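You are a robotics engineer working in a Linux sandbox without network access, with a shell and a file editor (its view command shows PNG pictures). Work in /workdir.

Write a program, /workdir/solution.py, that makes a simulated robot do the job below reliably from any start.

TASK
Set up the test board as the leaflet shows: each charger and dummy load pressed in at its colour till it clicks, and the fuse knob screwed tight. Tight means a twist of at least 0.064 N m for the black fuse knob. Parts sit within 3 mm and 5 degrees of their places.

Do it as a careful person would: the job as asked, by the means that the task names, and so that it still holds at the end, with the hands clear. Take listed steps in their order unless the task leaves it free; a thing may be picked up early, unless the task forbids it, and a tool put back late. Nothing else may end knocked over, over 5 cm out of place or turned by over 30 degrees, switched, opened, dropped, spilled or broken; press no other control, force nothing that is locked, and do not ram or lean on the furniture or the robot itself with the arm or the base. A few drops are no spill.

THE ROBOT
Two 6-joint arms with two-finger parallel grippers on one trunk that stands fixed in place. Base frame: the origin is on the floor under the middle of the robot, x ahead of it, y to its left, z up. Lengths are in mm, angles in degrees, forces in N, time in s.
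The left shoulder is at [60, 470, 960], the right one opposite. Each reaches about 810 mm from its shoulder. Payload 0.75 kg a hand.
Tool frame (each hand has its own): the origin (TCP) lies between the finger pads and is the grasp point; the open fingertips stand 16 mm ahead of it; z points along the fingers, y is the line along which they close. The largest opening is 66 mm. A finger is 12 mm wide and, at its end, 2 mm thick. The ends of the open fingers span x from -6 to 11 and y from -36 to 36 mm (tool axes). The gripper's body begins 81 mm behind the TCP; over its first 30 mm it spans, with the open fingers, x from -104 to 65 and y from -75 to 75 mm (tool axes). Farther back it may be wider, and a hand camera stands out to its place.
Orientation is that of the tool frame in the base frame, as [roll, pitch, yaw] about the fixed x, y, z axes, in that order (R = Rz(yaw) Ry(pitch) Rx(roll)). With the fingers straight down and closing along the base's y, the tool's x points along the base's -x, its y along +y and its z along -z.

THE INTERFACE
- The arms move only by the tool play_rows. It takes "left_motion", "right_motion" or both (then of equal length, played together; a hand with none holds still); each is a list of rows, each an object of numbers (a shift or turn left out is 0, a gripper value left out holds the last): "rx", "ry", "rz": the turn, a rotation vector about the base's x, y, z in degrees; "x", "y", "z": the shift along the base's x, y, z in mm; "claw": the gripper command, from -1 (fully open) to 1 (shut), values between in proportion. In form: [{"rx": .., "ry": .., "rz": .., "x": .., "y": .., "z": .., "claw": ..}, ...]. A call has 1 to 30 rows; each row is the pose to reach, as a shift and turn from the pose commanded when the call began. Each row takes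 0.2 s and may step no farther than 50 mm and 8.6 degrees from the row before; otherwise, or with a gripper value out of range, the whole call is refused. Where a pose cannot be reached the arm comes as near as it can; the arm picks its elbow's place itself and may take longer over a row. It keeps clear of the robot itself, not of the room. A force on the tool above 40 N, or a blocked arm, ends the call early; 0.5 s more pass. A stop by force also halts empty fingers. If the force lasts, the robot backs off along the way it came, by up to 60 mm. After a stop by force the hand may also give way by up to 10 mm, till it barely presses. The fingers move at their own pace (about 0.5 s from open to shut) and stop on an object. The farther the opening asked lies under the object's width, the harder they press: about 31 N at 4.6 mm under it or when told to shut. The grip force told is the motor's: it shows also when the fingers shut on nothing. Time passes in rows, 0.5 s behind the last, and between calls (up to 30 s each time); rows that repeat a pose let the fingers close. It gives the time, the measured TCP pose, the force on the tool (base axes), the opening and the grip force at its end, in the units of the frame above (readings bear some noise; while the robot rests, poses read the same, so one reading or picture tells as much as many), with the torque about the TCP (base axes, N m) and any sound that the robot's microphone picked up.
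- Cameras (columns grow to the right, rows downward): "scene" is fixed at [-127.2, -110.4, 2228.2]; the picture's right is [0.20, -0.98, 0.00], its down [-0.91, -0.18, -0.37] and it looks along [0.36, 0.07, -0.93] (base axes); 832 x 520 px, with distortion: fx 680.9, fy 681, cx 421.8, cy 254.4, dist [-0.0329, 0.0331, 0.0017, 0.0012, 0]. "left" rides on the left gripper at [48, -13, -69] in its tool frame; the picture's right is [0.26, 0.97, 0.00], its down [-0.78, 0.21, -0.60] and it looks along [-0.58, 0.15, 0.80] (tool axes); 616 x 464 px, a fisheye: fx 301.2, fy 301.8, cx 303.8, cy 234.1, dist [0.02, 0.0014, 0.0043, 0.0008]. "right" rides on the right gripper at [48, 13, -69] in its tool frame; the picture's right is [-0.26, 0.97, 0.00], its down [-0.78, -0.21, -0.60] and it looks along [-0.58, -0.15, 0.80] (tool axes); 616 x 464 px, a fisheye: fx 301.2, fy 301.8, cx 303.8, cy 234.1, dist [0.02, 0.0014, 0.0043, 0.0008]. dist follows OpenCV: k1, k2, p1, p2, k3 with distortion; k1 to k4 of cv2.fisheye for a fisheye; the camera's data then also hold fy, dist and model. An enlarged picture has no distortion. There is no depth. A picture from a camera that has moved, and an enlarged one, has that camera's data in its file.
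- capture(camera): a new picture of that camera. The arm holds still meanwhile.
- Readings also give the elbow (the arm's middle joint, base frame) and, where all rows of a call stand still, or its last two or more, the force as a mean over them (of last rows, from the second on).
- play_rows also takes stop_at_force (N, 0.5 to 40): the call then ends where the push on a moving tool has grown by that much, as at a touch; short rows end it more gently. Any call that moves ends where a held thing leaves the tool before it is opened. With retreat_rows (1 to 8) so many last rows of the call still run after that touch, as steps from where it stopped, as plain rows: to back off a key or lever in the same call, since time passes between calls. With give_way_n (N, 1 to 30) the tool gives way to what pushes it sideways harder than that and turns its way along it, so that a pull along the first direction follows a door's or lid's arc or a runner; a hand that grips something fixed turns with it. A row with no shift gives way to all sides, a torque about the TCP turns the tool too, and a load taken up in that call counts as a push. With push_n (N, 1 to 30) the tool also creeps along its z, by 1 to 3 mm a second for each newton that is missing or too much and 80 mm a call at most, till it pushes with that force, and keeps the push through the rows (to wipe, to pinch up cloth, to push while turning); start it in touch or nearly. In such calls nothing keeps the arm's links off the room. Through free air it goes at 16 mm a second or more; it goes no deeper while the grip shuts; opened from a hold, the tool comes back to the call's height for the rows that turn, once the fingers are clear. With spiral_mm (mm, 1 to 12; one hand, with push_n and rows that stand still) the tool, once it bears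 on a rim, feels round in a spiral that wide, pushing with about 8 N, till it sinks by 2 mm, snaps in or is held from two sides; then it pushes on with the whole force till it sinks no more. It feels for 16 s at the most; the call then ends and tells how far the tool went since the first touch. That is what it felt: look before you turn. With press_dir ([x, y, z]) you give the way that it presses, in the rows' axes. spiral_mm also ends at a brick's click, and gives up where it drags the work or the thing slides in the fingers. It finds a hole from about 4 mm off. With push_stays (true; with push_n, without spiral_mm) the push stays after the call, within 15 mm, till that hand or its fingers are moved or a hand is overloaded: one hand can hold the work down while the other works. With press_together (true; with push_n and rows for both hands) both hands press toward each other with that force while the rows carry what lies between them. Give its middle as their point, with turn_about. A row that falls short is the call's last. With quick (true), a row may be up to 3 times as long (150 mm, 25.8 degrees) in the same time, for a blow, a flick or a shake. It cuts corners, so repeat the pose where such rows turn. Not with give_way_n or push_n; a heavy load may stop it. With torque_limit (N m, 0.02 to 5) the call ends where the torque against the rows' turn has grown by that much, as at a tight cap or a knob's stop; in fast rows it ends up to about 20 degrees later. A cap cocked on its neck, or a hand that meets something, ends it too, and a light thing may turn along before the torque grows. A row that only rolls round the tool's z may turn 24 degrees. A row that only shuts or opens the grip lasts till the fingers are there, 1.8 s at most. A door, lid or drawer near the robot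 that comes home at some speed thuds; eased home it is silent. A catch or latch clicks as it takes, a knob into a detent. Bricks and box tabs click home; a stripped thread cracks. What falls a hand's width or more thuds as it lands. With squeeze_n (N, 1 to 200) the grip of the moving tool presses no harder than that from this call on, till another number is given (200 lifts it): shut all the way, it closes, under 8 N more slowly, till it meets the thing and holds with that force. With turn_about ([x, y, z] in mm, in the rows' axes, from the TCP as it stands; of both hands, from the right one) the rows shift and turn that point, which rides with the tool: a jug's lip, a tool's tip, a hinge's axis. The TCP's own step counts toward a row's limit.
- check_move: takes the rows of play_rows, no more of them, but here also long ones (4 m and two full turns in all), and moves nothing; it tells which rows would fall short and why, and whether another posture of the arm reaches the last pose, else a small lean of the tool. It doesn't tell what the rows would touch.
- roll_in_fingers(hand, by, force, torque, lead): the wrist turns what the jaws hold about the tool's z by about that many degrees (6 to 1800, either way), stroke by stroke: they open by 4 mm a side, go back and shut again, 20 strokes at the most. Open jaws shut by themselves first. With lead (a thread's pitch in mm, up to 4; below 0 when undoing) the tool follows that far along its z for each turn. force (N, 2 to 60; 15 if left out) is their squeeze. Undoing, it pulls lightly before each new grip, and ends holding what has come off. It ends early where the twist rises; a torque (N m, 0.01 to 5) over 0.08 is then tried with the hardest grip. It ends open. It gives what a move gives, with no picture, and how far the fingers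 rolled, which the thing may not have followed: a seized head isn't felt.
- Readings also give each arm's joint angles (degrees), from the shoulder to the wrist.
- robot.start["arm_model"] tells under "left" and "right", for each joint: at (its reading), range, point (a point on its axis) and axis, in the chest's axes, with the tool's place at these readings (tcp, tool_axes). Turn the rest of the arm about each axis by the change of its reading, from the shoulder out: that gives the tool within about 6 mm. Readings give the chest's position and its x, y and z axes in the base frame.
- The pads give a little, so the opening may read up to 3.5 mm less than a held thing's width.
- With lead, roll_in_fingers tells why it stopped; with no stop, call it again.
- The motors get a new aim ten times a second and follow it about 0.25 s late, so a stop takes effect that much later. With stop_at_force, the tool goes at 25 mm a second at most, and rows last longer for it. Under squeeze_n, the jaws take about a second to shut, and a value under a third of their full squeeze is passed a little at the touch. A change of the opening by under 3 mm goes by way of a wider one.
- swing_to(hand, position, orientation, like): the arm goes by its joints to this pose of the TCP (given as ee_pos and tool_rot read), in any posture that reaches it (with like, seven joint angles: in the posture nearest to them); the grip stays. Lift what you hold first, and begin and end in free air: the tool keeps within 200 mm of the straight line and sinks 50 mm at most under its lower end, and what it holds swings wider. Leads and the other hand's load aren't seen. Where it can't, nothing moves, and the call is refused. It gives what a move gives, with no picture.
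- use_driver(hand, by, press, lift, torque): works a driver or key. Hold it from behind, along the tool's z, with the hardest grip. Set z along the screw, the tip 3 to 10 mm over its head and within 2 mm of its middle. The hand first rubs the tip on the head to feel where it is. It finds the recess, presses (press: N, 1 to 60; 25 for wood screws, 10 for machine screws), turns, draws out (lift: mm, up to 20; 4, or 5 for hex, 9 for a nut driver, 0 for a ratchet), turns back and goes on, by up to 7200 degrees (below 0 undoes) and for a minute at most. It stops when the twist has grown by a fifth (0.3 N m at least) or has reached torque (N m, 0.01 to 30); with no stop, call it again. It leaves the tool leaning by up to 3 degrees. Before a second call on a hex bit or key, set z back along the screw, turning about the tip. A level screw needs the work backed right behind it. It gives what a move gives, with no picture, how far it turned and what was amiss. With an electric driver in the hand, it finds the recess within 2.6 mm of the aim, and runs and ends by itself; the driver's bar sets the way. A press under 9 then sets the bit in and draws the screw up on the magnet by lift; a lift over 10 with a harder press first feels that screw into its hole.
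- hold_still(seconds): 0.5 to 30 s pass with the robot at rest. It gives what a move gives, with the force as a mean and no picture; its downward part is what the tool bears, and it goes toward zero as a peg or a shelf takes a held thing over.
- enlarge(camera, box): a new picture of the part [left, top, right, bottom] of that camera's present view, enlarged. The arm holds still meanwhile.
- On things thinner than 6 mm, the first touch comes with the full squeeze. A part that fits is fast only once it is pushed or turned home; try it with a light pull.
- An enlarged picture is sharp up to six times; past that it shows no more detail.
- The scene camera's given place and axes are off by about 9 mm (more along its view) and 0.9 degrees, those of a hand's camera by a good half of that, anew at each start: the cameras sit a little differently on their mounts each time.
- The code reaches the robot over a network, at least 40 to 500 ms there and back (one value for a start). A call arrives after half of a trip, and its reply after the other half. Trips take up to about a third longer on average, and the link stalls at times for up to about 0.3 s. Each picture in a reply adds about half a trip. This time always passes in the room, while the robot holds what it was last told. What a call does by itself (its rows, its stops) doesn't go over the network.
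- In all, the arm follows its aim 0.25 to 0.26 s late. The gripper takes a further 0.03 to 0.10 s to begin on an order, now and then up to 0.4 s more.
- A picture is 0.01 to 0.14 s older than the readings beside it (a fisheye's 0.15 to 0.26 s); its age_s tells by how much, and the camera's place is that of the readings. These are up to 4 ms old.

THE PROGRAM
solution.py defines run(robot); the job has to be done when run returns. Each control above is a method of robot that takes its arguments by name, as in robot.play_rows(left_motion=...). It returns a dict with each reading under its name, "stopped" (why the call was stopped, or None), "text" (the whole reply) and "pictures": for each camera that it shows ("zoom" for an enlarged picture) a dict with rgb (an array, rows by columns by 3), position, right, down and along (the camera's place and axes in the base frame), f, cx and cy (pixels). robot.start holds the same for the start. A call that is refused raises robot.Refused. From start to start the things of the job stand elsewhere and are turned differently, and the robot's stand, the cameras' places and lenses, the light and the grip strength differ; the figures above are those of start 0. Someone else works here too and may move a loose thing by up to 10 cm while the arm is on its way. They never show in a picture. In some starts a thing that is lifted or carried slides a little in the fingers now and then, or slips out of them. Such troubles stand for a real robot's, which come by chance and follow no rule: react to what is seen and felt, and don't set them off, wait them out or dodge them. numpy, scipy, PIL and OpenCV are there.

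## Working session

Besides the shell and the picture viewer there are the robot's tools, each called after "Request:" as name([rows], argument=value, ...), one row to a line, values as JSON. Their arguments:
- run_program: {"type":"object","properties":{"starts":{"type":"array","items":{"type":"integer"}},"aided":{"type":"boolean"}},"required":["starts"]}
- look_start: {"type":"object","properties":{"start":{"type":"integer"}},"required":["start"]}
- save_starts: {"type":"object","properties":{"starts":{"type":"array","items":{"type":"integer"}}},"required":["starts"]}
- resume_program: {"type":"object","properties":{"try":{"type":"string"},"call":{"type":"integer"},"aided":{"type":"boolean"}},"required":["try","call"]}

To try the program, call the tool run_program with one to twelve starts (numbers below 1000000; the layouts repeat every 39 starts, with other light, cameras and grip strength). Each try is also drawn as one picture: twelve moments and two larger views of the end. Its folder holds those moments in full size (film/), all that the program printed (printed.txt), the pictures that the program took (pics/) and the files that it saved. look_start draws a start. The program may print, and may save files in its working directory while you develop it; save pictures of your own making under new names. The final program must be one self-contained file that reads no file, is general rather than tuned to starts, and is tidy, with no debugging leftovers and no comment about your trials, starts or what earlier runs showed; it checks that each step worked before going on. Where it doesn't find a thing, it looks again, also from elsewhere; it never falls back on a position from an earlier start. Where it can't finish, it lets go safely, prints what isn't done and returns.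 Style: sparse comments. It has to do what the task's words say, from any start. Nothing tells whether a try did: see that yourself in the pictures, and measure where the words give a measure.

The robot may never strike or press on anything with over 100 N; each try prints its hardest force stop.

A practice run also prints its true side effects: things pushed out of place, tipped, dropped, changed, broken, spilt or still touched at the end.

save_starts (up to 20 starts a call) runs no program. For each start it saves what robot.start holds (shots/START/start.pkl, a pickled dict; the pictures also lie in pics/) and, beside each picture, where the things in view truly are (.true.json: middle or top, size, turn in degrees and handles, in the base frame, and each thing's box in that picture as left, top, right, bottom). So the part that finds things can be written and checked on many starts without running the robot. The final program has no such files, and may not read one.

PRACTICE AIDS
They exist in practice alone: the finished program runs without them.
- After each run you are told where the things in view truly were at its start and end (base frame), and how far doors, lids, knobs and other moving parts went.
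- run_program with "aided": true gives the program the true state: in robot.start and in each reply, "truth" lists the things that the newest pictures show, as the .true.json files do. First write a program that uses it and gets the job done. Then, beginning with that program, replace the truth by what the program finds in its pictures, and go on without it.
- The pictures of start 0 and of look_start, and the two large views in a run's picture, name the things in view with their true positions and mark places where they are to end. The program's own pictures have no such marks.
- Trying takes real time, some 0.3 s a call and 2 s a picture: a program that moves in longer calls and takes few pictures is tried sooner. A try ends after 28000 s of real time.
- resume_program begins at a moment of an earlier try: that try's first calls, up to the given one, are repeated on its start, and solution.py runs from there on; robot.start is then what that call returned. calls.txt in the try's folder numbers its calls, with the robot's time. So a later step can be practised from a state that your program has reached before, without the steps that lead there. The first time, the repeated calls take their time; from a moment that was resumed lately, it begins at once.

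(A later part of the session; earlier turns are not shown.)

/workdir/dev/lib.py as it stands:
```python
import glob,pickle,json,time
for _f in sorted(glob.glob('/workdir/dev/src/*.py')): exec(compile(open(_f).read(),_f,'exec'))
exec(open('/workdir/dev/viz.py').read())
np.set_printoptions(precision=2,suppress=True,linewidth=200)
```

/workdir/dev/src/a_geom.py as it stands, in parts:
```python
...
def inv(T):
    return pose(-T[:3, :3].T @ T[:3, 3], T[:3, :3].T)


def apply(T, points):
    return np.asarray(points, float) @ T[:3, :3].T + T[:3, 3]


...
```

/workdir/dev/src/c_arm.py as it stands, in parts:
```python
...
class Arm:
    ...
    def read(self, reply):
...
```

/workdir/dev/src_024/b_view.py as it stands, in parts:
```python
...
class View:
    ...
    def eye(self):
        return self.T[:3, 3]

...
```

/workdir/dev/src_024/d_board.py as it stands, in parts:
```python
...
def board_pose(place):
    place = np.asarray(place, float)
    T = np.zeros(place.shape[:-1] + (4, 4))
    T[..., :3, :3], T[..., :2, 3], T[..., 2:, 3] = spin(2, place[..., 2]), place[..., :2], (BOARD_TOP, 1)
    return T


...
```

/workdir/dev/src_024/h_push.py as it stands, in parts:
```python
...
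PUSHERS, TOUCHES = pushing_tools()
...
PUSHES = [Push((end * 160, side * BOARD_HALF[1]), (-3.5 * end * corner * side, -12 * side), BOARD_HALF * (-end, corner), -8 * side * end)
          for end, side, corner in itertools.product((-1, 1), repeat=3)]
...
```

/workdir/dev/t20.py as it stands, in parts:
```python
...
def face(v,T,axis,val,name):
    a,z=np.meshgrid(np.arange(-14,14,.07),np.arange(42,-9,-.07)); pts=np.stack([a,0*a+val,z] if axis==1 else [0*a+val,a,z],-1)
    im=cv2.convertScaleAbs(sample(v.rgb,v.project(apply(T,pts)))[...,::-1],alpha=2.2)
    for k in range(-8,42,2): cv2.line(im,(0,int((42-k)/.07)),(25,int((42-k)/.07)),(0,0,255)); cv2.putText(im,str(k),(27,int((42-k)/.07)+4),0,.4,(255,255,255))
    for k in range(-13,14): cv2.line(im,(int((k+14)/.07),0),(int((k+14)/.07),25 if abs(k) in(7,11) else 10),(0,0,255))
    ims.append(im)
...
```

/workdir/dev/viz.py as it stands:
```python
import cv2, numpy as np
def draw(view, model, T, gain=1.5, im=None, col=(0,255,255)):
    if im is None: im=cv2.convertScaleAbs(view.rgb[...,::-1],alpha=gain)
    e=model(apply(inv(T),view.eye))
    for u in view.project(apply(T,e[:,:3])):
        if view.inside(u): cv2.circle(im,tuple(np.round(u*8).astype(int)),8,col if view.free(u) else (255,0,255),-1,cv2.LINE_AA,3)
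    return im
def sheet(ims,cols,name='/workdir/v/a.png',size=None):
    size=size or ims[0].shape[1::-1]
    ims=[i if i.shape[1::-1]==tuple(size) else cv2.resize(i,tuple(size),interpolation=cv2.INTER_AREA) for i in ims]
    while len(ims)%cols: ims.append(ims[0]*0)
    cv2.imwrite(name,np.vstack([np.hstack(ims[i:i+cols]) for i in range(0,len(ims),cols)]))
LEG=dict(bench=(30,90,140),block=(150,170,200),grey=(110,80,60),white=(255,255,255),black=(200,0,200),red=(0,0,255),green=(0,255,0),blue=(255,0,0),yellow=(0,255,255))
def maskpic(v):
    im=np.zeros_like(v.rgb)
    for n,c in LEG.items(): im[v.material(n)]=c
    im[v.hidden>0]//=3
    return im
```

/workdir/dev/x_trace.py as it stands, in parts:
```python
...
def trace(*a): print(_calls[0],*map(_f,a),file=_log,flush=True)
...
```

```bash
cd /workdir/dev; cat > t42.py <<'E'
exec(open('lib.py').read())
import re
prev=np.array([470+5.,137,-1]); prev=None; route=[]; sh=[]
for l in open('/workdir/runs/027_start85/trace.txt'):
    w=l.split()
    if w[1]=='route': route=eval(l[l.index('['):])
    if w[1]=='shove': sh.append(l)
    if w[1]=='found':
        p=np.array(re.findall(r'-?\d+\.?\d*',l[l.index('['):]),float); k,n=route.pop(0)
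        if prev is not None:
            D=inv(board_pose(prev))@board_pose(p); c=np.linalg.solve(np.eye(2)-D[:2,:2],D[:2,3]) if abs(p[2]-prev[2])>1 else D[:2,3]
            print(k,PUSHES[k].face[:2,3],PUSHES[k].pivot[:2].round(),'->',c.round(),'turn %.1f'%(p[2]-prev[2]),sh[-1 if 'stopped' not in sh[-1] else 0].split(' ',5)[5][:95])
        prev=p; sh=[]
for T,p in zip(PUSHERS,TOUCHES): 
    if abs(T[1,2])<.01: print(np.round(T[:3,2],2),np.round(T[:3,0],2),p,apply(T,p).round())
E
python3 t42.py; grep -v -E 'shove|route|found|expected|STOP|advance|SOUND' ../runs/027_start85/trace.txt | cut -c1-130 | sed -n '1,200p' | awk '/refined|gripped|held|seat|hover|pressed|TROUBLE/' | head -90
```

```text
7 [160.  55.] [-190.   55.] -> [-178.   12.] turn -4.4 [-6.2 16.2 4. ] [-6.41 -0.4 -1.39 -0.91 0.47 0.08] [-25.53 -7.19 -37.79] None

7 [160.  55.] [-190.   55.] -> [-179.    2.] turn -4.0 [-5.7 15.9 3.8] [-6.93 0.72 -0.45 -1.21 0.37 0.04] [-29.3 -8.31 -38.26] None

7 [160.  55.] [-190.   55.] -> [-175.   15.] turn -3.8 [-1.1 15. 1.9] [-7.28 0.94 -0.87 -1.01 0.74 -0.21] [-29.88 -7.35 -36.94] None

7 [160.  55.] [-190.   55.] -> [-168.    6.] turn -4.3 [-5.9 17.7 3.2] [-7.17 0.78 -0.51 -1.23 0.48 0.04] [-29.7 -7.82 -36.03] None

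7 [160.  55.] [-190.   55.] -> [-175.   34.] turn -3.8 [ 2. 14.3 3.1] [-7.14 0.83 -0.56 -0.99 0.91 -0.01] [-30.82 -7.08 -34.92] None

7 [160.  55.] [-190.   55.] -> [-185.  -24.] turn -4.2 [-5.3 17.9 4.8] [-6.95 1.06 -0.66 -1.39 0.9 0.03] [-31.51 -10.05 -35.6 ] None

7 [160.  55.] [-190.   55.] -> [-170.   14.] turn -4.4 [9.3 8.3 2.4] [-7.01 1.07 -0.31 -1.02 1.15 -0.14] [-31.68 -10.1 -34.77] None

7 [160.  55.] [-190.   55.] -> [-172.    5.] turn -5.5 [6.3 9.6 3.3] [-6.77 0.95 -0.44 0.97 2.17 -0.76] [-29.17 -9.22 -31.71] None

7 [160.  55.] [-190.   55.] -> [-171.    0.] turn -5.8 [ 8.9 10.3 2.2] [-6.88 0.73 -0.02 -0.28 2.03 -0.04] [-27.88 -11.18 -35.01] None

2 [-160.   55.] [190. -55.] -> [169. -14.] turn 7.8 [18.9 7.1 7.8] [-4.6 3.01 1.13 -2.66 -1.16 -0.09] [-3.38 -4.15 2.26] None

7 [160.  55.] [-190.   55.] -> [-169.   25.] turn -3.0 [ 5.5 10.9 1.3] [-7.09 0.78 0.13 -2.05 0.47 0.32] [-30.03 -10.96 -37.72] None

8 [-189.8    0. ] [     0. 100000.] -> [24.  0.] turn -0.5 [-16.6 17.5 3.4] [-0.79 1.42 -1.6 -4.96 -1.57 3.01] [ 2.81 8.02 -19.45] None

4 [160. -55.] [-190.  -55.] -> [-171.    8.] turn 8.6 [-15. -16.9 4.2] [-0.18 -1.13 -1.84 -1.09 -1.35 0.29] [ 3.1 14.77 -15.01] None

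7 [160.  55.] [-190.   55.] -> [-166.   15.] turn -4.8 [ 2.8 14.4 4.5] [-6.79 1.18 -0.99 -0.33 1.59 0.6 ] [-29.22 -13.71 -40.07] None

4 [160. -55.] [-190.  -55.] -> [-170.    5.] turn 8.7 [-15.7 -18.1 3.3] [ 0.19 -1.27 -2.23 0.25 -0.78 -1.09] [ 3.56 15.69 -14.29] None

4 [160. -55.] [-190.  -55.] -> [-171.    8.] turn 9.4 [-15.6 -19.8 1.9] [ 1.31 -1.35 -1.67 0.29 -1.37 -0.35] [ 6.97 11.65 -11.12] None

7 [160.  55.] [-190.   55.] -> [-178.   10.] turn -1.4 [ 2.3 15.1 2.4] [-7.32 1.45 -1.06 -2.08 0.52 0.11] [-34.98 -10.23 -38.11] None

1 [-160.  -55.] [190.  55.] -> [167.  -2.] turn -8.7 [ -3.5 -16.2 -4.6] [ 3.05 1.4 -0.16 1.02 0.07 -0.29] [ 0.63 13.21 -34.48] None

7 [160.  55.] [-190.   55.] -> [-174.    7.] turn -5.3 [-3.3 14.9 5.2] [-7.08 0.92 -0.63 0.53 1.56 -0.2 ] [-27.14 -13.37 -37.95] None

3 [-160.   55.] [190.  55.] -> [179.  27.] turn 7.2 [ 6. 18.3 5.8] [-5.63 2.11 -0.55 -2.96 -2.3 -0.84] [-2.61 10.99 16.21] None

7 [160.  55.] [-190.   55.] -> [-176.    8.] turn -5.8 [ 2.5 17.4 5.9] [-7.25 1.22 -0.85 -0.04 1.25 -0.16] [-26.02 -10.44 -36.57] None

7 [160.  55.] [-190.   55.] -> [-172.   10.] turn -5.6 [-1.8 14.5 4.7] [-7.37 1.44 -1.32 -0.08 1.76 -0.18] [-26.66 -13.19 -37.53] None

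4 [160. -55.] [-190.  -55.] -> [-170.    8.] turn 9.3 [-16.1 -19.2 3.7] [ 0.26 -1.37 -1.69 -0.28 -1.16 -0.27] [ 6.6 14.05 -13.03] None

4 [160. -55.] [-190.  -55.] -> [-174.    3.] turn 8.8 [-16.5 -21.2 2.8] [ 1.3 -1.23 -1.96 0.39 -0.91 -0.6 ] [ 4.78 12.04 -14.5 ] None

7 [160.  55.] [-190.   55.] -> [-181.   28.] turn -1.3 [-4.4 19.7 6.9] [-7.01 1.27 -0.33 -2.56 0.01 0.77] [-34.79 -13.05 -39.67] None

[ 0. -0. -1.] [1. 0. 0.] [ 15.53   1.94 -15.5 ] [0. 0. 0.]
[ 0.17 -0.   -0.98] [0.98 0.   0.17] [11.   0.  16.5] [  0.   0. -30.]
[ 0.34 -0.   -0.94] [0.94 0.   0.34] [11.   0.  16.5] [  0.   0. -28.]
[ 0.5  -0.   -0.87] [0.87 0.   0.5 ] [11.   0.  16.5] [  0.   0. -26.]
[ 0.41 -0.   -0.91] [-0.91 -0.   -0.41] [-1.  -2.5 16.5] [  0.   0. -27.]
[ 0.59 -0.   -0.81] [-0.81 -0.   -0.59] [-1.   0.  16.5] [  0.   0. -25.]
[ 0.74 -0.   -0.67] [-0.67 -0.   -0.74] [-1.   0.  16.5] [  0.   0. -23.]
746 refined red charger True (1.24 1.32)
760 gripped red charger 0.90 34.90 36 0 11.15 [ -9.7 32.41 91.37 -3.22 56.7 -12.54]
766 held red charger 0.86 116 [-1.34 1.47 0.2 ] [-0.17 0.22 -0.02]
766 seat 0.95 113 [ 0.73 -0.26 -0.17] [-0.06 0.21 0.11]
781 hover 1.04 [-1.4 -0.12 3.43] [ -46.5 13.44 113.35 -3.44 52.64 -102.63]
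788 pressed 10 ['snap'] None
797 refined yellow charger True (1.45 1.14)
811 gripped yellow charger 0.87 34.80 36 0 11.16 [-1.3 30.99 94.23 -3.25 55.59 -3.27]
817 held yellow charger 0.75 101 [-0.92 0.83 -0.18] [ 0.51 0.91 -0.26]
817 seat 0.97 166 [ 0.88 -0.15 0.22] [0.01 0.12 0.1 ]
830 hover 1.47 [-0.14 -0.07 2.95] [-42. 44.83 59.41 -3.05 75.93 -98.04]
837 pressed 10 ['snap'] None
848 refined green charger True (1.55 2.82)
866 gripped green charger 0.76 22.50 24 12 10.81 [ -6.28 21.44 112.02 -20.42 45.67 92.98]
872 held green charger 0.83 109 [-0.37 -0.33 -0.77] [0.49 0.07 0.15]
872 seat 0.92 88 [ 0.36 -0.05 -0.03] [ 0.15 -0.05 0.1 ]
886 hover 1.35 [-1.26 0.68 3.57] [-41.59 50.15 49.7 -2.08 68.21 -8.24]
894 pressed 10 ['snap'] None
904 refined blue charger True (1.60 0.57)
925 gripped blue charger 1.29 35.50 36 55 7.94 [ -5.78 45.48 84.04 -50.82 41.39 -85.67]
942 held blue charger 0.81 121 [ 2.34 -0.86 1.45] [0.12 2.5 0.19]
942 seat 1.00 105 [ 1.18 0.26 -0.08] [ 0.19 -0.18 0.05]
956 hover 1.32 [-1.95 -1.11 5.1 ] [-21.76 41.5 83.75 -61.36 80.53 126.92]
968 pressed 22 ['snap'] None
985 refined white charger True (0.43 1.00)
1004 gripped white charger 0.69 35.00 36 55 4.76 [ 23.32 23.37 135.03 -101.94 27.06 -36. ]
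1018 held white charger 0.87 95 [ 1.91 -1.1 0.29] [-0.75 -0.23 -0.08]
1018 seat 1.00 102 [ 1.32 0.26 -0.16] [ 0.04 -0.19 0.12]
1033 hover 1.27 [-1.67 -0.03 3.19] [-21.61 33.52 99.99 -59.81 75.21 132.91]
1040 pressed 10 ['snap'] None
1055 refined yellow load False (0.00 0.00)
1055 TROUBLE the yellow load is no longer where it was
1073 refined blue load True (25.96 137.35)
1078 refined white load False (0.00 0.00)
1078 TROUBLE the white load is no longer where it was
1094 refined green load True (2.61 1.51)
1104 gripped green load 0.52 20.70 22 41 9.14 [ 46.3 34.5 101.39 -64.93 38.76 105.95]
1110 held green load 0.97 141 [-0.63 0.08 -1.39] [-0.07 -0.51 -0.17]
1110 seat 0.99 71 [1.17 1.81 0.63] [-0.66 0.22 0.09]
1115 hover 0.70 [-0.12 0.78 3.97] [ 49.04 52.87 48.48 5.54 39.88 -13.1 ]
1119 pressed 7 ['snap'] None
1129 refined red load False (0.00 0.00)
1129 TROUBLE the red load is no longer where it was
1147 refined blue load True (28.41 127.46)
1151 refined yellow load False (0.00 0.00)
1151 TROUBLE the yellow load is no longer where it was
1167 refined blue load True (26.91 131.31)
1171 refined white load False (0.00 0.00)
1171 TROUBLE the white load is no longer where it was
1189 refined blue load True (26.70 131.29)
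1193 refined red load False (0.00 0.00)
1193 TROUBLE the red load is no longer where it was
1211 refined blue load False (0.00 0.00)
1211 TROUBLE the blue load is no longer where it was
1228 refined yellow load True (26.66 131.07)
1233 refined white load True (2.17 0.49)
1240 gripped white load 0.36 21.00 22 41 9.07 [ 39.66 39.8 90.46 -60.16 37.77 95.22]
1246 held white load 0.92 134 [-0.11 0.01 -0.21] [ 0.08 -0.07 -0.03]
1246 seat 0.76 62 [ 1.77 -0.19 0.25] [0.03 0.26 0.14]
1251 hover 1.06 [ 0.17 -0.07 1.91] [66.3 51.59 51.96 -9.38 36.39 11.61]
1253 pressed 4 ['snap'] None
1262 refined blue load False (0.00 0.00)
1262 TROUBLE the blue load is no longer where it was
1280 refined red load True (2.21 0.38)
1291 gripped red load 0.96 20.60 22 41 8.61 [ 22.64 48.18 73.28 20.53 93.9 -152.16]
1300 held red load 0.86 126 [-0.39 0.3 0.3 ] [-0.04 -0.38 -0.05]
1300 seat 0.99 73 [-0.12 1.53 -0.09] [-0.59 -0.03 -0.07]
1316 hover 1.28 [-0.95 -0.56 1.58] [ 72.71 57.77 39.18 -14.59 45.89 19.71]
1320 pressed 7 ['snap'] None
1330 refined yellow load True (27.21 130.56)
1334 refined blue load True (2.55 1.78)
1344 gripped blue load 0.66 20.80 22 41 9.26 [ 54.3 30.7 108.86 -64.49 42.19 114.26]
1350 held blue load 0.98 143 [-0.59 0.11 -0.83] [-0.46 -0.25 0.06]
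1350 seat 0.99 72 [ 1.17 0.99 -0.34] [-0.31 0.32 -0.24]
1366 hover 2.02 [0.14 0.67 4.22] [60.97 51.71 50.77 -6.03 38.91 5.3 ]
1370 pressed 7 ['snap'] None
1381 refined yellow load True (27.34 129.57)
1391 refined yellow load True (2.72 0.70)
1399 gripped yellow load 0.58 20.70 22 41 9.28 [ 40.95 27.5 115.59 -76.91 32.94 116.26]
1405 held yellow load 0.97 141 [-0.16 0.28 -1. ] [-0.38 -0.15 -0.05]
1405 seat 1.00 71 [0.19 1.36 0.52] [-0.87 -0.18 0.19]
1412 hover 1.11 [-0.03 0.63 4.33] [55.02 50.53 53.07 0.09 36.55 -4.83]
1415 pressed 4 ['snap'] None
1443 pressed 16 [] None
1464 pressed 16 [] None
1482 pressed 4 ['snap'] None
1497 refined black knob True (2.56 1.37)
1506 gripped black knob 0.62 24.20 26 41 7.55 [ 38.11 43.36 85.53 -52.01 57.46 111.78]
1513 held black knob 0.59 71 [-0.26 0.19 -0.16] [ 0.32 1.05 -0.28]
1513 seat 1.00 54 [0.96 0.6 0.53] [ 0. -0.05 0.08]
```

```bash
cd /workdir; ls; wc -l dev/src/*.py
```

```text
__pycache__
dev
pics
runs
shots
solution.py
start0
v
    91 dev/src/a_geom.py
   199 dev/src/b_view.py
   288 dev/src/c_arm.py
   129 dev/src/d_board.py
   199 dev/src/e_parts.py
   213 dev/src/f_bench.py
   148 dev/src/g_plan.py
   120 dev/src/h_push.py
   165 dev/src/i_survey.py
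   408 dev/src/j_job.py
  1960 total
```

```bash
cd /workdir/dev; cat src/a_geom.py src/b_view.py src/c_arm.py
```

```text
"""Sets up the charger test board: chargers first, then dummy loads, then the fuse knob."""
import copy
import itertools
from dataclasses import dataclass

import cv2
import numpy as np
from scipy import ndimage
from scipy.optimize import least_squares
from scipy.spatial.transform import Rotation

X, Y, Z = np.eye(3)
TABLE = 750.0
COLOURS = ("red", "white", "blue", "yellow", "green")
SIDES = {"left": 1, "right": -1}


class Trouble(Exception):
    """A step did not work and may be tried again."""


# ---------------------------------------------------------------- geometry

def rot(vector):
    return Rotation.from_rotvec(np.radians(vector)).as_matrix()


def rotvec(R):
    return np.degrees(Rotation.from_matrix(R).as_rotvec())


def pose(p=(0, 0, 0), R=np.eye(3)):
    T = np.eye(4)
    T[:3, :3], T[:3, 3] = R, p
    return T


def flat_pose(x, y, z, yaw):
    return pose((x, y, z), rot(Z * yaw))


def inv(T):
    return pose(-T[:3, :3].T @ T[:3, 3], T[:3, :3].T)


def apply(T, points):
    return np.asarray(points, float) @ T[:3, :3].T + T[:3, 3]


def shifted(T, shift):
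    return pose(T[:3, 3] + shift, T[:3, :3])


def turned(T, vector, about):
    R = rot(vector)
    return pose(about + R @ (T[:3, 3] - about), R @ T[:3, :3])


def norm(v):
    return np.linalg.norm(v, axis=-1)


def unit(v):
    return v / np.maximum(norm(v), 1e-9)[..., None]


def heading(v):
    return np.degrees(np.arctan2(v[..., 1], v[..., 0]))


def wrap(angle):
    return (angle + 180) % 360 - 180


def angle_between(a, b):
    return np.degrees(np.arccos(np.clip(unit(a) @ unit(b), -1, 1)))


def turn_onto(a, b):
    """The smallest rotation vector that takes direction a to b."""
    return unit(np.cross(a, b)) * angle_between(a, b)


def gap(A, B):
    """Distance and angle between two poses."""
    return norm(A[:3, 3] - B[:3, 3]), 2 * np.degrees(np.arcsin(min(np.linalg.norm(A[:3, :3] - B[:3, :3]) / 8 ** 0.5, 1)))


def corners(low, high):
    return np.array(list(itertools.product(*zip(low, high))), float)


# ---------------------------------------------------------------- pictures and edge fitting

class View:
    """A picture with its camera; T takes camera coordinates to the base frame."""

    def __init__(self, picture, T=None, white=None):
        self.rgb = np.ascontiguousarray(picture["rgb"])
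        self.size = np.array(self.rgb.shape[1::-1])
        self.f = np.array([picture["f"], picture.get("fy", picture["f"])], float)
        self.centre = np.array([picture["cx"], picture["cy"]], float)
        self.dist = None if picture.get("dist") is None else np.array(picture["dist"])
        self.fisheye = picture.get("model") == "fisheye"
        axes = np.array([picture["right"], picture["down"], picture["along"]]).T
        self.T = pose(picture["position"], Rotation.from_matrix(axes).as_matrix()) if T is None else T
        self.white, self.blurred, self.masks = white, {}, None
        self.hidden = np.zeros(self.rgb.shape[:2], np.uint8)

    @property
    def eye(self):
        return self.T[:3, 3]

    def project(self, points):
        c = (np.asarray(points, float) - self.eye) @ self.T[:3, :3]
        xy = c[..., :2] / np.maximum(c[..., 2:], 1.0)
        if self.dist is not None:
            k, r = self.dist, np.maximum(norm(xy), 1e-9)[..., None]
            if self.fisheye:
                t = np.arctan(r)
                xy = xy / r * t * (1 + k[0] * t ** 2 + k[1] * t ** 4 + k[2] * t ** 6 + k[3] * t ** 8)
            else:
                r = np.minimum(r, 1.2)
                xy = xy * (1 + k[0] * r ** 2 + k[1] * r ** 4 + 2 * (xy @ k[[3, 2]])[..., None]) + r ** 2 * k[[3, 2]]
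        return xy * self.f + self.centre

    def ray(self, pixel):
        """The direction of a pixel of an enlarged picture."""
        return unit(self.T[:3, :3] @ np.append((np.asarray(pixel) - self.centre) / self.f, 1))

    def on_level(self, pixel, z):
        ray = self.ray(pixel)
        return self.eye + ray * (z - self.eye[2]) / ray[2]

    def scale(self, point):
        """Pixels per millimetre at a point."""
        return self.f[0] / max((point - self.eye) @ self.T[:3, 2], 10)

    def inside(self, pixels, margin=2):
        return np.all((pixels >= margin) & (pixels <= self.size - 1 - margin), axis=-1)

    def image(self, sigma):
        if sigma not in self.blurred:
            self.blurred[sigma] = cv2.GaussianBlur(self.rgb.astype(np.float32), (0, 0), sigma)
        return self.blurred[sigma]

    def material(self, name):
        if self.masks is None:
            self.masks = colour_maps(self.image(1.0), self.white)
        return self.masks[name]

    def stencil(self, name):
        """The same view, showing nothing but one material."""
        other = copy.copy(self)
        other.rgb, other.blurred = np.dstack([cv2.medianBlur(self.material(name) * np.uint8(100), 3)] * 3), {}
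        return other

    def unhidden(self):
        other = copy.copy(self)
        other.hidden = np.zeros_like(self.hidden)
        return other

    def outline(self, points):
        return cv2.convexHull(np.clip(self.project(points), -3e4, 3e4).astype(np.float32))[:, 0]

    def mask(self, points):
        """The pixels covered by the convex hull of the points."""
        out, points = np.zeros_like(self.hidden), points[(points - self.eye) @ self.T[:3, 2] > 4]
        if len(points) > 2:
            cv2.fillConvexPoly(out, np.round(self.outline(points) * 8).astype(np.int32), 1, shift=3)
        return out

    def hide(self, points, grow=3):
        self.hidden = self.hidden | cv2.dilate(self.mask(points), disc(grow))

    def free(self, pixels):
        index = np.clip(np.round(pixels).astype(int), 0, self.size - 1)
        return self.inside(pixels) & (self.hidden[index[..., 1], index[..., 0]] == 0)


def disc(radius):
    steps = np.arange(-int(radius), int(radius) + 1)
    return (np.hypot(*np.meshgrid(steps, steps)) <= radius + 0.45).astype(np.uint8)


def sample(image, pixels):
    pixels = np.asarray(pixels, np.float32)
    return cv2.remap(image, pixels[..., 0], pixels[..., 1], cv2.INTER_LINEAR, borderMode=cv2.BORDER_REPLICATE)


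# An edge is an array of rows: point, tangent, sense, group. Seen from outside, the sense is
# +1 where the left of the tangent is brighter, -1 where it is darker, and 0 where either may be.

def edge(points, tangents, sense=0, group=0):
    points = np.asarray(points, float)
    rest = np.broadcast_to([sense, group], (len(points), 2))
    return np.hstack([points, unit(np.broadcast_to(tangents, points.shape).astype(float)), rest])


def line(a, b, step, sense=0, group=0):
    a, b = np.array(a, float), np.array(b, float)
    n = max(2, int(norm(b - a) / step))
    return edge(a + (np.arange(n)[:, None] + 0.5) / n * (b - a), b - a, sense, group)


def circle(centre, radius, n, sense=0, group=0):
    t = np.arange(n) * 2 * np.pi / n
    out = np.stack([np.cos(t), np.sin(t), 0 * t], 1)
    return edge(np.array(centre) + radius * out, np.cross(Z, out), sense, group)


def rectangle(centre, half, corner, step, sense=0, group=0):
    ends = np.array(centre) + np.array([(-1, -1, 0), (1, -1, 0), (1, 1, 0), (-1, 1, 0)]) * (*half, 0)
    return np.vstack([line(a + unit(b - a) * corner, b - unit(b - a) * corner, step, sense, group)
                      for a, b in zip(ends, np.roll(ends, -1, 0))])


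def measure(view, edges, T, reach):
    """Looks across each edge point for the nearest strong step in the picture."""
    points = apply(T, edges[:, :3])
    pixels = view.project(points)
    along = view.project(points + 0.1 * edges[:, 3:6] @ T[:3, :3].T) - pixels
    normals = unit(along)[:, ::-1] * (1, -1)
    seen = view.free(pixels) & (norm(along) > 1e-3) & ((points - view.eye) @ view.T[:3, 2] > 10)
    edges, pixels, normals, along = edges[seen], pixels[seen], normals[seen], unit(along[seen])
    if len(edges) < 3:
        return edges[:0], pixels[:0], normals[:0], np.zeros(0)
    offsets = np.arange(-np.ceil(reach) - 2, np.ceil(reach) + 3)
    across = pixels[:, None] + offsets[:, None] * normals[:, None]
    image = view.image(0.8 if reach < 6 else 1.5)
    profile = sum(sample(image, across + k * along[:, None]) for k in (-1.5, 0, 1.5)) / 3
    step = (profile[:, 2:] - profile[:, :-2]) / 2
    size = norm(step)
    size = np.where(edges[:, 6:7] * step.sum(2) < 0, 0, size) * view.free(across[:, 1:-1])
    offsets = offsets[1:-1]
    peaks = (size[:, 1:-1] >= size[:, :-2]) & (size[:, 1:-1] > size[:, 2:])
    merit = peaks * np.sqrt(size[:, 1:-1]) * np.exp(-0.5 * (offsets[1:-1] / reach) ** 2)
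    i, k = np.arange(len(edges)), merit.argmax(1) + 1
    before, top, after = size[i, k - 1], size[i, k], size[i, k + 1]
    offset = offsets[k] + np.clip(0.5 * (before - after) / np.minimum(before - 2 * top + after, -1e-6), -1, 1)
    strength = np.where(merit.max(1) > 0, top, 0)
    return edges, pixels + offset[:, None] * normals, normals, strength


class Fit:
    """A pose found in pictures, with the share of edge points that agree with it."""

    def __init__(self, T, hits, groups, spread):
        self.T, self.hits, self.groups, self.spread = T, hits, groups, spread
        self.count = int(hits.sum())
        self.share = self.count / max(len(hits), 1)

    def merit(self):
        return self.count * self.share

    def share_of(self, group):
        chosen = self.groups == group
        return self.hits[chosen].mean() if chosen.sum() >= 3 else np.nan


def fit_edges(views, model, T, reaches=(12, 8, 5, 3, 2, 2), sigma=(20, 20, 20, 10, 10, 10), prior=None, axes=np.eye(3)):
    """Moves the model's pose till its edges lie on those of the pictures.

    model(eye) gives the edges seen from a point of the model's frame. sigma tells how far the pose
    may differ from the prior, as shifts along and turns about the given axes."""
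    prior = T if prior is None else prior
    basis = np.kron(np.eye(2), axes.T) / np.array(sigma, float)[:, None]
    for reach in reaches:
        found = [measure(v, model(apply(inv(T), v.eye)), T, reach) for v in views]
        strength = np.concatenate([m[3] for m in found])
        trust = np.clip((strength - 0.8) / 3, 0, 1)
        if len(trust) < 6:
            return Fit(T, np.zeros(1, bool), np.zeros(1), np.full(6, 99.0))
        for width in (1.2, 0.8, 0.6):
            J, miss = [], []
            for view, (edges, targets, normals, _) in zip(views, found):
                points = apply(T, edges[:, :3])
                pixels = view.project(points)
                slope = np.stack([((view.project(points + 0.05 * a) - pixels) * normals).sum(1) for a in np.eye(3)], 1) / 0.05
                J.append(np.hstack([slope, np.radians(np.cross(points - T[:3, 3], slope))]))
                miss.append(((targets - pixels) * normals).sum(1))
            J, miss = np.vstack(J), np.concatenate(miss)
            weight = trust * np.clip(1 - (miss / (width * reach + 0.4)) ** 2, 0, 1) ** 2 / (0.7 + 0.3 * reach) ** 2
            back = np.r_[prior[:3, 3] - T[:3, 3], rotvec(prior[:3, :3] @ T[:3, :3].T)]
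            H = J.T @ (J * weight[:, None]) + basis.T @ basis
            step = np.linalg.solve(H, J.T @ (weight * miss) + basis.T @ basis @ back)
            T = pose(T[:3, 3] + step[:3], rot(step[3:]) @ T[:3, :3])
    hits = (np.abs(miss - J @ step) < 1.3) & (trust > 0.15)
    return Fit(T, hits, np.concatenate([m[0][:, 7] for m in found]), np.sqrt(np.diag(np.linalg.inv(H))))


# ---------------------------------------------------------------- arms

UPPER, FORE, HAND = np.array([60.0, 0, 300]), 300.0, 199.7
JOINT_LOW = np.array([-170, -95, 24, -160, 14, -168.0])
JOINT_HIGH = np.array([170, 66, 165, 160, 118, 168.0])
FRICTION = np.array([0.28, 0.6, 0.4, 0.16, 0.16, 0.2])      # lag of a moving joint, degrees
STIFFNESS = np.array([80, 200, 200, 60, 80, 17.0])          # N m per radian
PACE = np.array([0.21, 0.21, 0.21, 0.15, 0.15, 0.13])        # rows per degree
PARKED = np.array([0.0, -40, 122, 0, 98, 0])
OPEN = 66.0
ZOOM_FIELD = np.array([255.0, 195])                         # how far from a picture's centre zooms reach
PAD = np.array([4.0, 0, 11])                                # middle of the pads' touch, in the tool's frame


def shoulder(side):
    return np.array([60.0, 470 * SIDES[side], 959.9])


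def spin(axis, angle):
    """Rotation matrices about y (axis 1) or z (axis 2) for any array of angles."""
    angle = np.radians(angle)
    i, j = (2, 0) if axis == 1 else (0, 1)
    R = np.zeros(np.shape(angle) + (3, 3))
    R[..., axis, axis] = 1
    R[..., i, i] = R[..., j, j] = np.cos(angle)
    R[..., j, i], R[..., i, j] = np.sin(angle), -np.sin(angle)
    return R


def chain(side, q):
    """Elbow, wrist and tool pose for joint angles (last axis)."""
    q = np.moveaxis(np.asarray(q, float), -1, 0)
    waist = spin(2, q[0])
    elbow = shoulder(side) + waist @ spin(1, q[1]) @ UPPER
    fore = waist @ spin(1, q[1] + q[2])
    wrist = elbow + FORE * fore[..., 2]
    T = np.zeros(q.shape[1:] + (4, 4))
    T[..., :3, :3] = fore @ spin(2, q[3]) @ spin(1, q[4]) @ spin(2, q[5])
    T[..., :3, 3], T[..., 3, 3] = wrist + HAND * T[..., :3, 2], 1
    return elbow, wrist, T


def forward(side, q):
    return chain(side, q)[2]


def inverse(side, T):
    """Joint angles (elbow up, wrist bent forward) for tool poses; a stretched elbow where out of reach."""
    w = T[..., :3, 3] - HAND * T[..., :3, 2] - shoulder(side)
    a, d, lean = norm(UPPER), norm(w), np.degrees(np.arctan2(UPPER[0], UPPER[2]))
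    bend = np.arccos(np.clip((d ** 2 - a ** 2 - FORE ** 2) / (2 * a * FORE), -1, 1))
    upper = np.arctan2(norm(w[..., :2]), w[..., 2]) - np.arctan2(FORE * np.sin(bend), a + FORE * np.cos(bend))
    q = [heading(w), np.degrees(upper) - lean, np.degrees(bend) + lean]
    M = np.swapaxes(spin(2, q[0]) @ spin(1, q[1] + q[2]), -1, -2) @ T[..., :3, :3]
    q += [heading(M[..., :, 2]), np.degrees(np.arccos(np.clip(M[..., 2, 2], -1, 1))),
          np.degrees(np.arctan2(M[..., 2, 1], -M[..., 2, 0]))]
    return np.stack(q, -1)


def tool_axes(yaw, tilt=0.0, roll=0.0):
    """Fingers down, leaning by tilt toward the heading yaw, then rolled about their own axis."""
    return spin(2, yaw) @ spin(1, 180 - np.asarray(tilt, float)) @ spin(2, roll)


# Sections of a finger (z, then the extent in x and in y) and boxes around the rest of the hand, in the tool's frame.
FINGER = np.array([(16.5, -1, 11, 0, 2.5), (-33, -18, 18, 3, 20), (-48, -26, 30, 5, 27), (-81, -25, 26, 6, 29)])
HAND_BOXES = [((-26, -79, -104), (26, 79, -77)), ((36, -28, -94), (70, 28, -62)), ((-109, -26, -151), (-30, 26, -104)),
              ((-40, -45, -170), (45, 45, -104)), ((-38, -38, -240), (38, 38, -170))]


def shell(low, high, step):
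    """Points on the surface of a box."""
    points = np.array(list(itertools.product(*(np.linspace(a, b, int(np.ceil((b - a) / step)) + 1) for a, b in zip(low, high)))))
    return points[np.any(np.isclose(points, low) | np.isclose(points, high), 1)]


def finger_points():
    points = []
    for z in np.r_[16.5:-20:-4, -26:-82:-7.5]:
        x0, x1, y0, y1 = (np.interp(-z, -FINGER[:, 0], column) for column in FINGER.T[1:])
        points.append(np.insert(shell((x0, y0), (x1, y1), 6 if z > -20 else 13), 2, z, 1))
    return np.vstack(points)


FINGER_POINTS = finger_points()
BODY_POINTS = np.vstack([shell(low, high, 18 if high[2] > -80 else 28) for low, high in HAND_BOXES])


def hand_points(width):
    finger = FINGER_POINTS + Y * width / 2
    return np.vstack([finger, finger * (1, -1, 1), BODY_POINTS])


class Arm:
    """One arm, with what has been learned about its base, joint offsets, camera mount and friction."""

    def __init__(self, robot, side):
        self.robot, self.side = robot, side
        self.offset, self.mount, self.stand = np.zeros(6), np.eye(4), np.eye(4)
        self.sag, self.friction = np.zeros(6), FRICTION.copy()
        self.white, self.sounds = None, []
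        self.part, self.held, self.span = None, None, 0.0
        self.read(robot.start)
        self.command = self.q.copy()
        self.lens = robot.start["pictures"][side]
        self.camera_place = inv(forward(side, self.q)) @ View(self.lens).T

    def read(self, reply):
        R = Rotation.from_euler("xyz", reply[self.side + "_tool_rot"], degrees=True).as_matrix()
        self.q = inverse(self.side, pose(reply[self.side + "_ee_pos"], R))
        self.force = np.array(reply[self.side + "_ft_force"])
        self.torque = np.array(reply[self.side + "_ft_torque"])
        self.width = reply[self.side + "_gripper_width"]
        self.reply = reply
        self.sounds += " ".join(row for row in reply["text"].splitlines() if row.startswith("heard")).split()[1:]

    def tool_at(self, q):
        return self.stand @ forward(self.side, q + self.offset)

    @property
    def tool(self):
        return self.tool_at(self.q)

    @property
    def camera(self):
        return self.camera_place @ self.mount

    def joints(self, T):
        return inverse(self.side, inv(self.stand) @ T) - self.offset

    def jacobian(self, q, point):
        """Millimetres of a point that rides on the tool, and degrees of turn, per degree of each joint."""
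        moves = self.tool_at(q + 1e-3 * np.eye(6)) @ inv(self.tool_at(q))
        return np.array([np.r_[apply(M, point) - point, rotvec(M[:3, :3])] for M in moves]).T / 1e-3

    def slack(self, T):
        """Roughly in degrees, how far tool poses keep from the limits of joints and reach, from the trunk and from the shelf."""
        q = self.joints(T)
        reach = norm(T[..., :3, 3] - HAND * T[..., :3, 2] - shoulder(self.side))
        elbow = SIDES[self.side] * norm(UPPER) * np.sin(np.radians(q[..., 1] + 11.3)) * np.sin(np.radians(q[..., 0]))
        limits = [np.minimum(q - JOINT_LOW, JOINT_HIGH - q).min(-1), (603 - reach) / 2, (T[..., 0, 3] - 240) / 2, (95 - elbow) / 3]
        return np.min(limits, 0)

    def play(self, commands, width=None, **options):
        """Plays joint commands as rows, with one opening for all or one for each; returns why the robot stopped, if it did."""
        path, last = [], self.command
        for q, opening in zip(commands, np.broadcast_to(width, len(commands))):
            probes = forward(self.side, np.linspace(last, q, 5))
            rows = 4 * (np.array([gap(*probes[k:k + 2]) for k in range(4)]) / (46, 8)).max()
            rows = abs(q[5] - last[5]) / 22 if np.array_equal(q[:5], last[:5]) else max(rows, np.abs(q - last).max() / 9)
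            path += [(step, opening) for step in np.linspace(last, q, int(rows) + 2)[1:]]
            last = q
        for k in range(0, len(path), 30):
            start, rows = forward(self.side, self.command), []
            for q, opening in path[k:k + 30]:
                T = forward(self.side, q)
                values = np.r_[T[:3, 3] - start[:3, 3], rotvec(T[:3, :3] @ start[:3, :3].T)]
                rows.append(dict(zip(("x", "y", "z", "rx", "ry", "rz"), values.round(4).tolist())))
                if opening is not None:
                    rows[-1]["claw"] = float(np.clip(1 - 2 * opening / OPEN, -1, 1))
            self.read(self.robot.play_rows(**{self.side + "_motion": rows}, **options))
            self.command, stop = q, self.reply
            if stop["stopped"]:
                self.command = self.q.copy()
                if "now the measured" not in stop["stopped"]:
                    self.anchor()
                return stop["stopped"]
        return None

    def anchor(self):
        """Makes the robot's commanded pose a known one; only for free air."""
        T = forward(self.side, self.q)
        angles = Rotation.from_matrix(T[:3, :3]).as_euler("xyz", degrees=True)
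        self.command = self.q.copy()
        self.read(self.robot.swing_to(hand=self.side, position=T[:3, 3].tolist(), orientation=angles.tolist()))

    def lead(self, q, way=0):
        """How far the command must be ahead of joints that move that way; the shoulder's grows with its load."""
        out = norm((chain(self.side, q)[1] - shoulder(self.side))[:2]) / 400 - 1
        return self.sag + way * self.friction + np.array([0, 0.68, 0, 0, 0, 0]) * out * (0.55 * way - 1)

    def follow(self, path, learn=True, width=None, **options):
        """Moves along joint positions, leading each joint by its sag and friction."""
        commands, start, last, way = [], self.q, self.q, np.zeros(6)
        for q in path:
            way = np.where(np.abs(q - last) > 0.02, np.sign(q - last), way)
            commands.append(q + self.lead(q, way))
            last = q
        stopped = self.play(commands + commands[-1:], width, **options)
        if learn and not stopped:
            error = np.clip(self.command - self.q - self.lead(self.q, way), -1, 1) * np.abs(way)
            if np.abs(self.q - start).max() > 4:
                self.sag = self.sag + 0.85 * error
            else:
                self.sag = self.sag + 0.35 * error
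                self.friction = np.clip(self.friction + 0.35 * error * way, 0.5 * FRICTION, 1.7 * FRICTION)
        return stopped

    def straight(self, T, step=20.0, start=None):
        """Joint positions along the straight line to a pose."""
        start = self.tool if start is None else start
        distance, angle = gap(start, T)
        turn = rotvec(T[:3, :3] @ start[:3, :3].T)
        parts = np.linspace(0, 1, int(max(distance / step, angle / (0.3 * step))) + 2)[1:]
        return self.joints(np.array([pose(start[:3, 3] + t * (T[:3, 3] - start[:3, 3]), rot(t * turn) @ start[:3, :3])
                                     for t in parts]))

    def move(self, T, step=20.0, **options):
        path = self.straight(T, step)
        if np.abs(np.diff(np.vstack([self.q, path]), axis=0)).max() > 40 or path[:, 2].min() < 13:
            raise Trouble("the arm cannot follow that line")
        self.go(path, **options)

    def lift(self, **options):
        """Raises the hand straight up, slowly at first."""
        self.go(self.joints(np.array([shifted(self.tool, Z * rise) for rise in (4, 9, 15, 22, 30, 42, 55)])), **options)

    def go(self, path, **options):
        stopped = self.follow(path, **options)
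        if stopped:
            raise Trouble("the arm was stopped: " + stopped)

    def settle(self, T, point=PAD, within=(1.0, 1.5), angle=1.5, tries=8, glide=Z):
        """Corrects in small steps, each with few joints, till the tool's point is where the pose puts it.

        within gives the tolerances across the direction glide and in height."""
        weights = np.diag(1 / np.r_[within[0], within, [angle] * 3])
        weights[:2, 2] = -glide[:2] / glide[2] / within[0]
        for attempt in range(tries + 1):
            now = self.tool
            miss = weights @ np.r_[apply(T, point) - apply(now, point), rotvec(T[:3, :3] @ now[:3, :3].T)]
            worst = max(norm(miss[:2]), abs(miss[2]), norm(miss[3:]))
            if worst < 1 + 0.06 * attempt or attempt == tries:
                return worst
            J = weights @ self.jacobian(self.q, apply(now, point))
            options = []
            for used in itertools.product((0, 1), repeat=6):
                step = np.linalg.lstsq(J * used, miss, rcond=None)[0]
                options.append((norm(miss - J @ step) ** 2 + 0.1 ** 2 * ((J * used) ** 2).sum(), step))
            self.go([self.q + min(options[1:], key=lambda option: option[0])[1]])

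    def strain(self, force, point, q=None):
        """How far the joints' commands must lead for a point of the tool to push with that force."""
        slopes = self.jacobian(self.q if q is None else q, point)[:3]
        return np.degrees(np.degrees(slopes).T @ force / 1000 / STIFFNESS)

    def grip(self, width, **options):
        self.play([self.command] * 2, width, **options)

    def outline(self, width):
        """Points on the hand and on what it holds, in the tool's frame."""
        points = hand_points(width)
        return points if self.part is None else np.vstack([points, apply(self.held, self.part.kind.shell)])

    def mask_hand(self, view, tool, width, grow):
        for sign in (-1, 1):
            finger = (FINGER_POINTS + Y * width / 2) * (1, sign, 1)
            for piece in (finger[finger[:, 2] > -34], finger[finger[:, 2] < -33]):
                view.hide(apply(tool, piece), grow)

    def sight(self, tools, points, width=OPEN):
        """The share of the points that the camera would see from each of the tool poses."""
        view = View(self.lens, self.camera)
        self.mask_hand(view, np.eye(4), width, 3)
        if self.part is not None:
            view.hide(apply(self.held, self.part.kind.hull))
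        pixels = view.project((points - tools[:, None, :3, 3]) @ tools[:, :3, :3])
        return (view.free(pixels) & np.all(np.abs(pixels - view.centre) < ZOOM_FIELD, -1)).mean(1)

    def look(self, points):
        """An enlarged picture around the points."""
        whole = View(self.lens, self.tool @ self.camera)
        pixels = np.clip(whole.project(points), whole.centre - ZOOM_FIELD, whole.centre + ZOOM_FIELD)
        half = np.clip(np.ptp(pixels, axis=0).max() / 2, 50, ZOOM_FIELD)
        slack = ZOOM_FIELD - half
        middle = np.clip((pixels.min(0) + pixels.max(0)) / 2, whole.centre - slack, whole.centre + slack)
        box = [int(v) for v in np.r_[middle - half, middle + half]]
        view = View(self.robot.enlarge(camera=self.side, box=box)["pictures"]["zoom"], white=self.white)
        view.arm, view.q, view.width, view.told = self, self.q, self.width, inv(forward(self.side, self.q)) @ view.T
        self.place(view)
        return view

    def place(self, view):
        """Gives a view its camera's place as it is known now, and hides the fingers in it."""
        tool = self.tool_at(view.q)
        view.T, view.hidden = tool @ view.told @ self.mount, np.zeros_like(view.hidden)
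        self.mask_hand(view, tool, view.width, 4)
```

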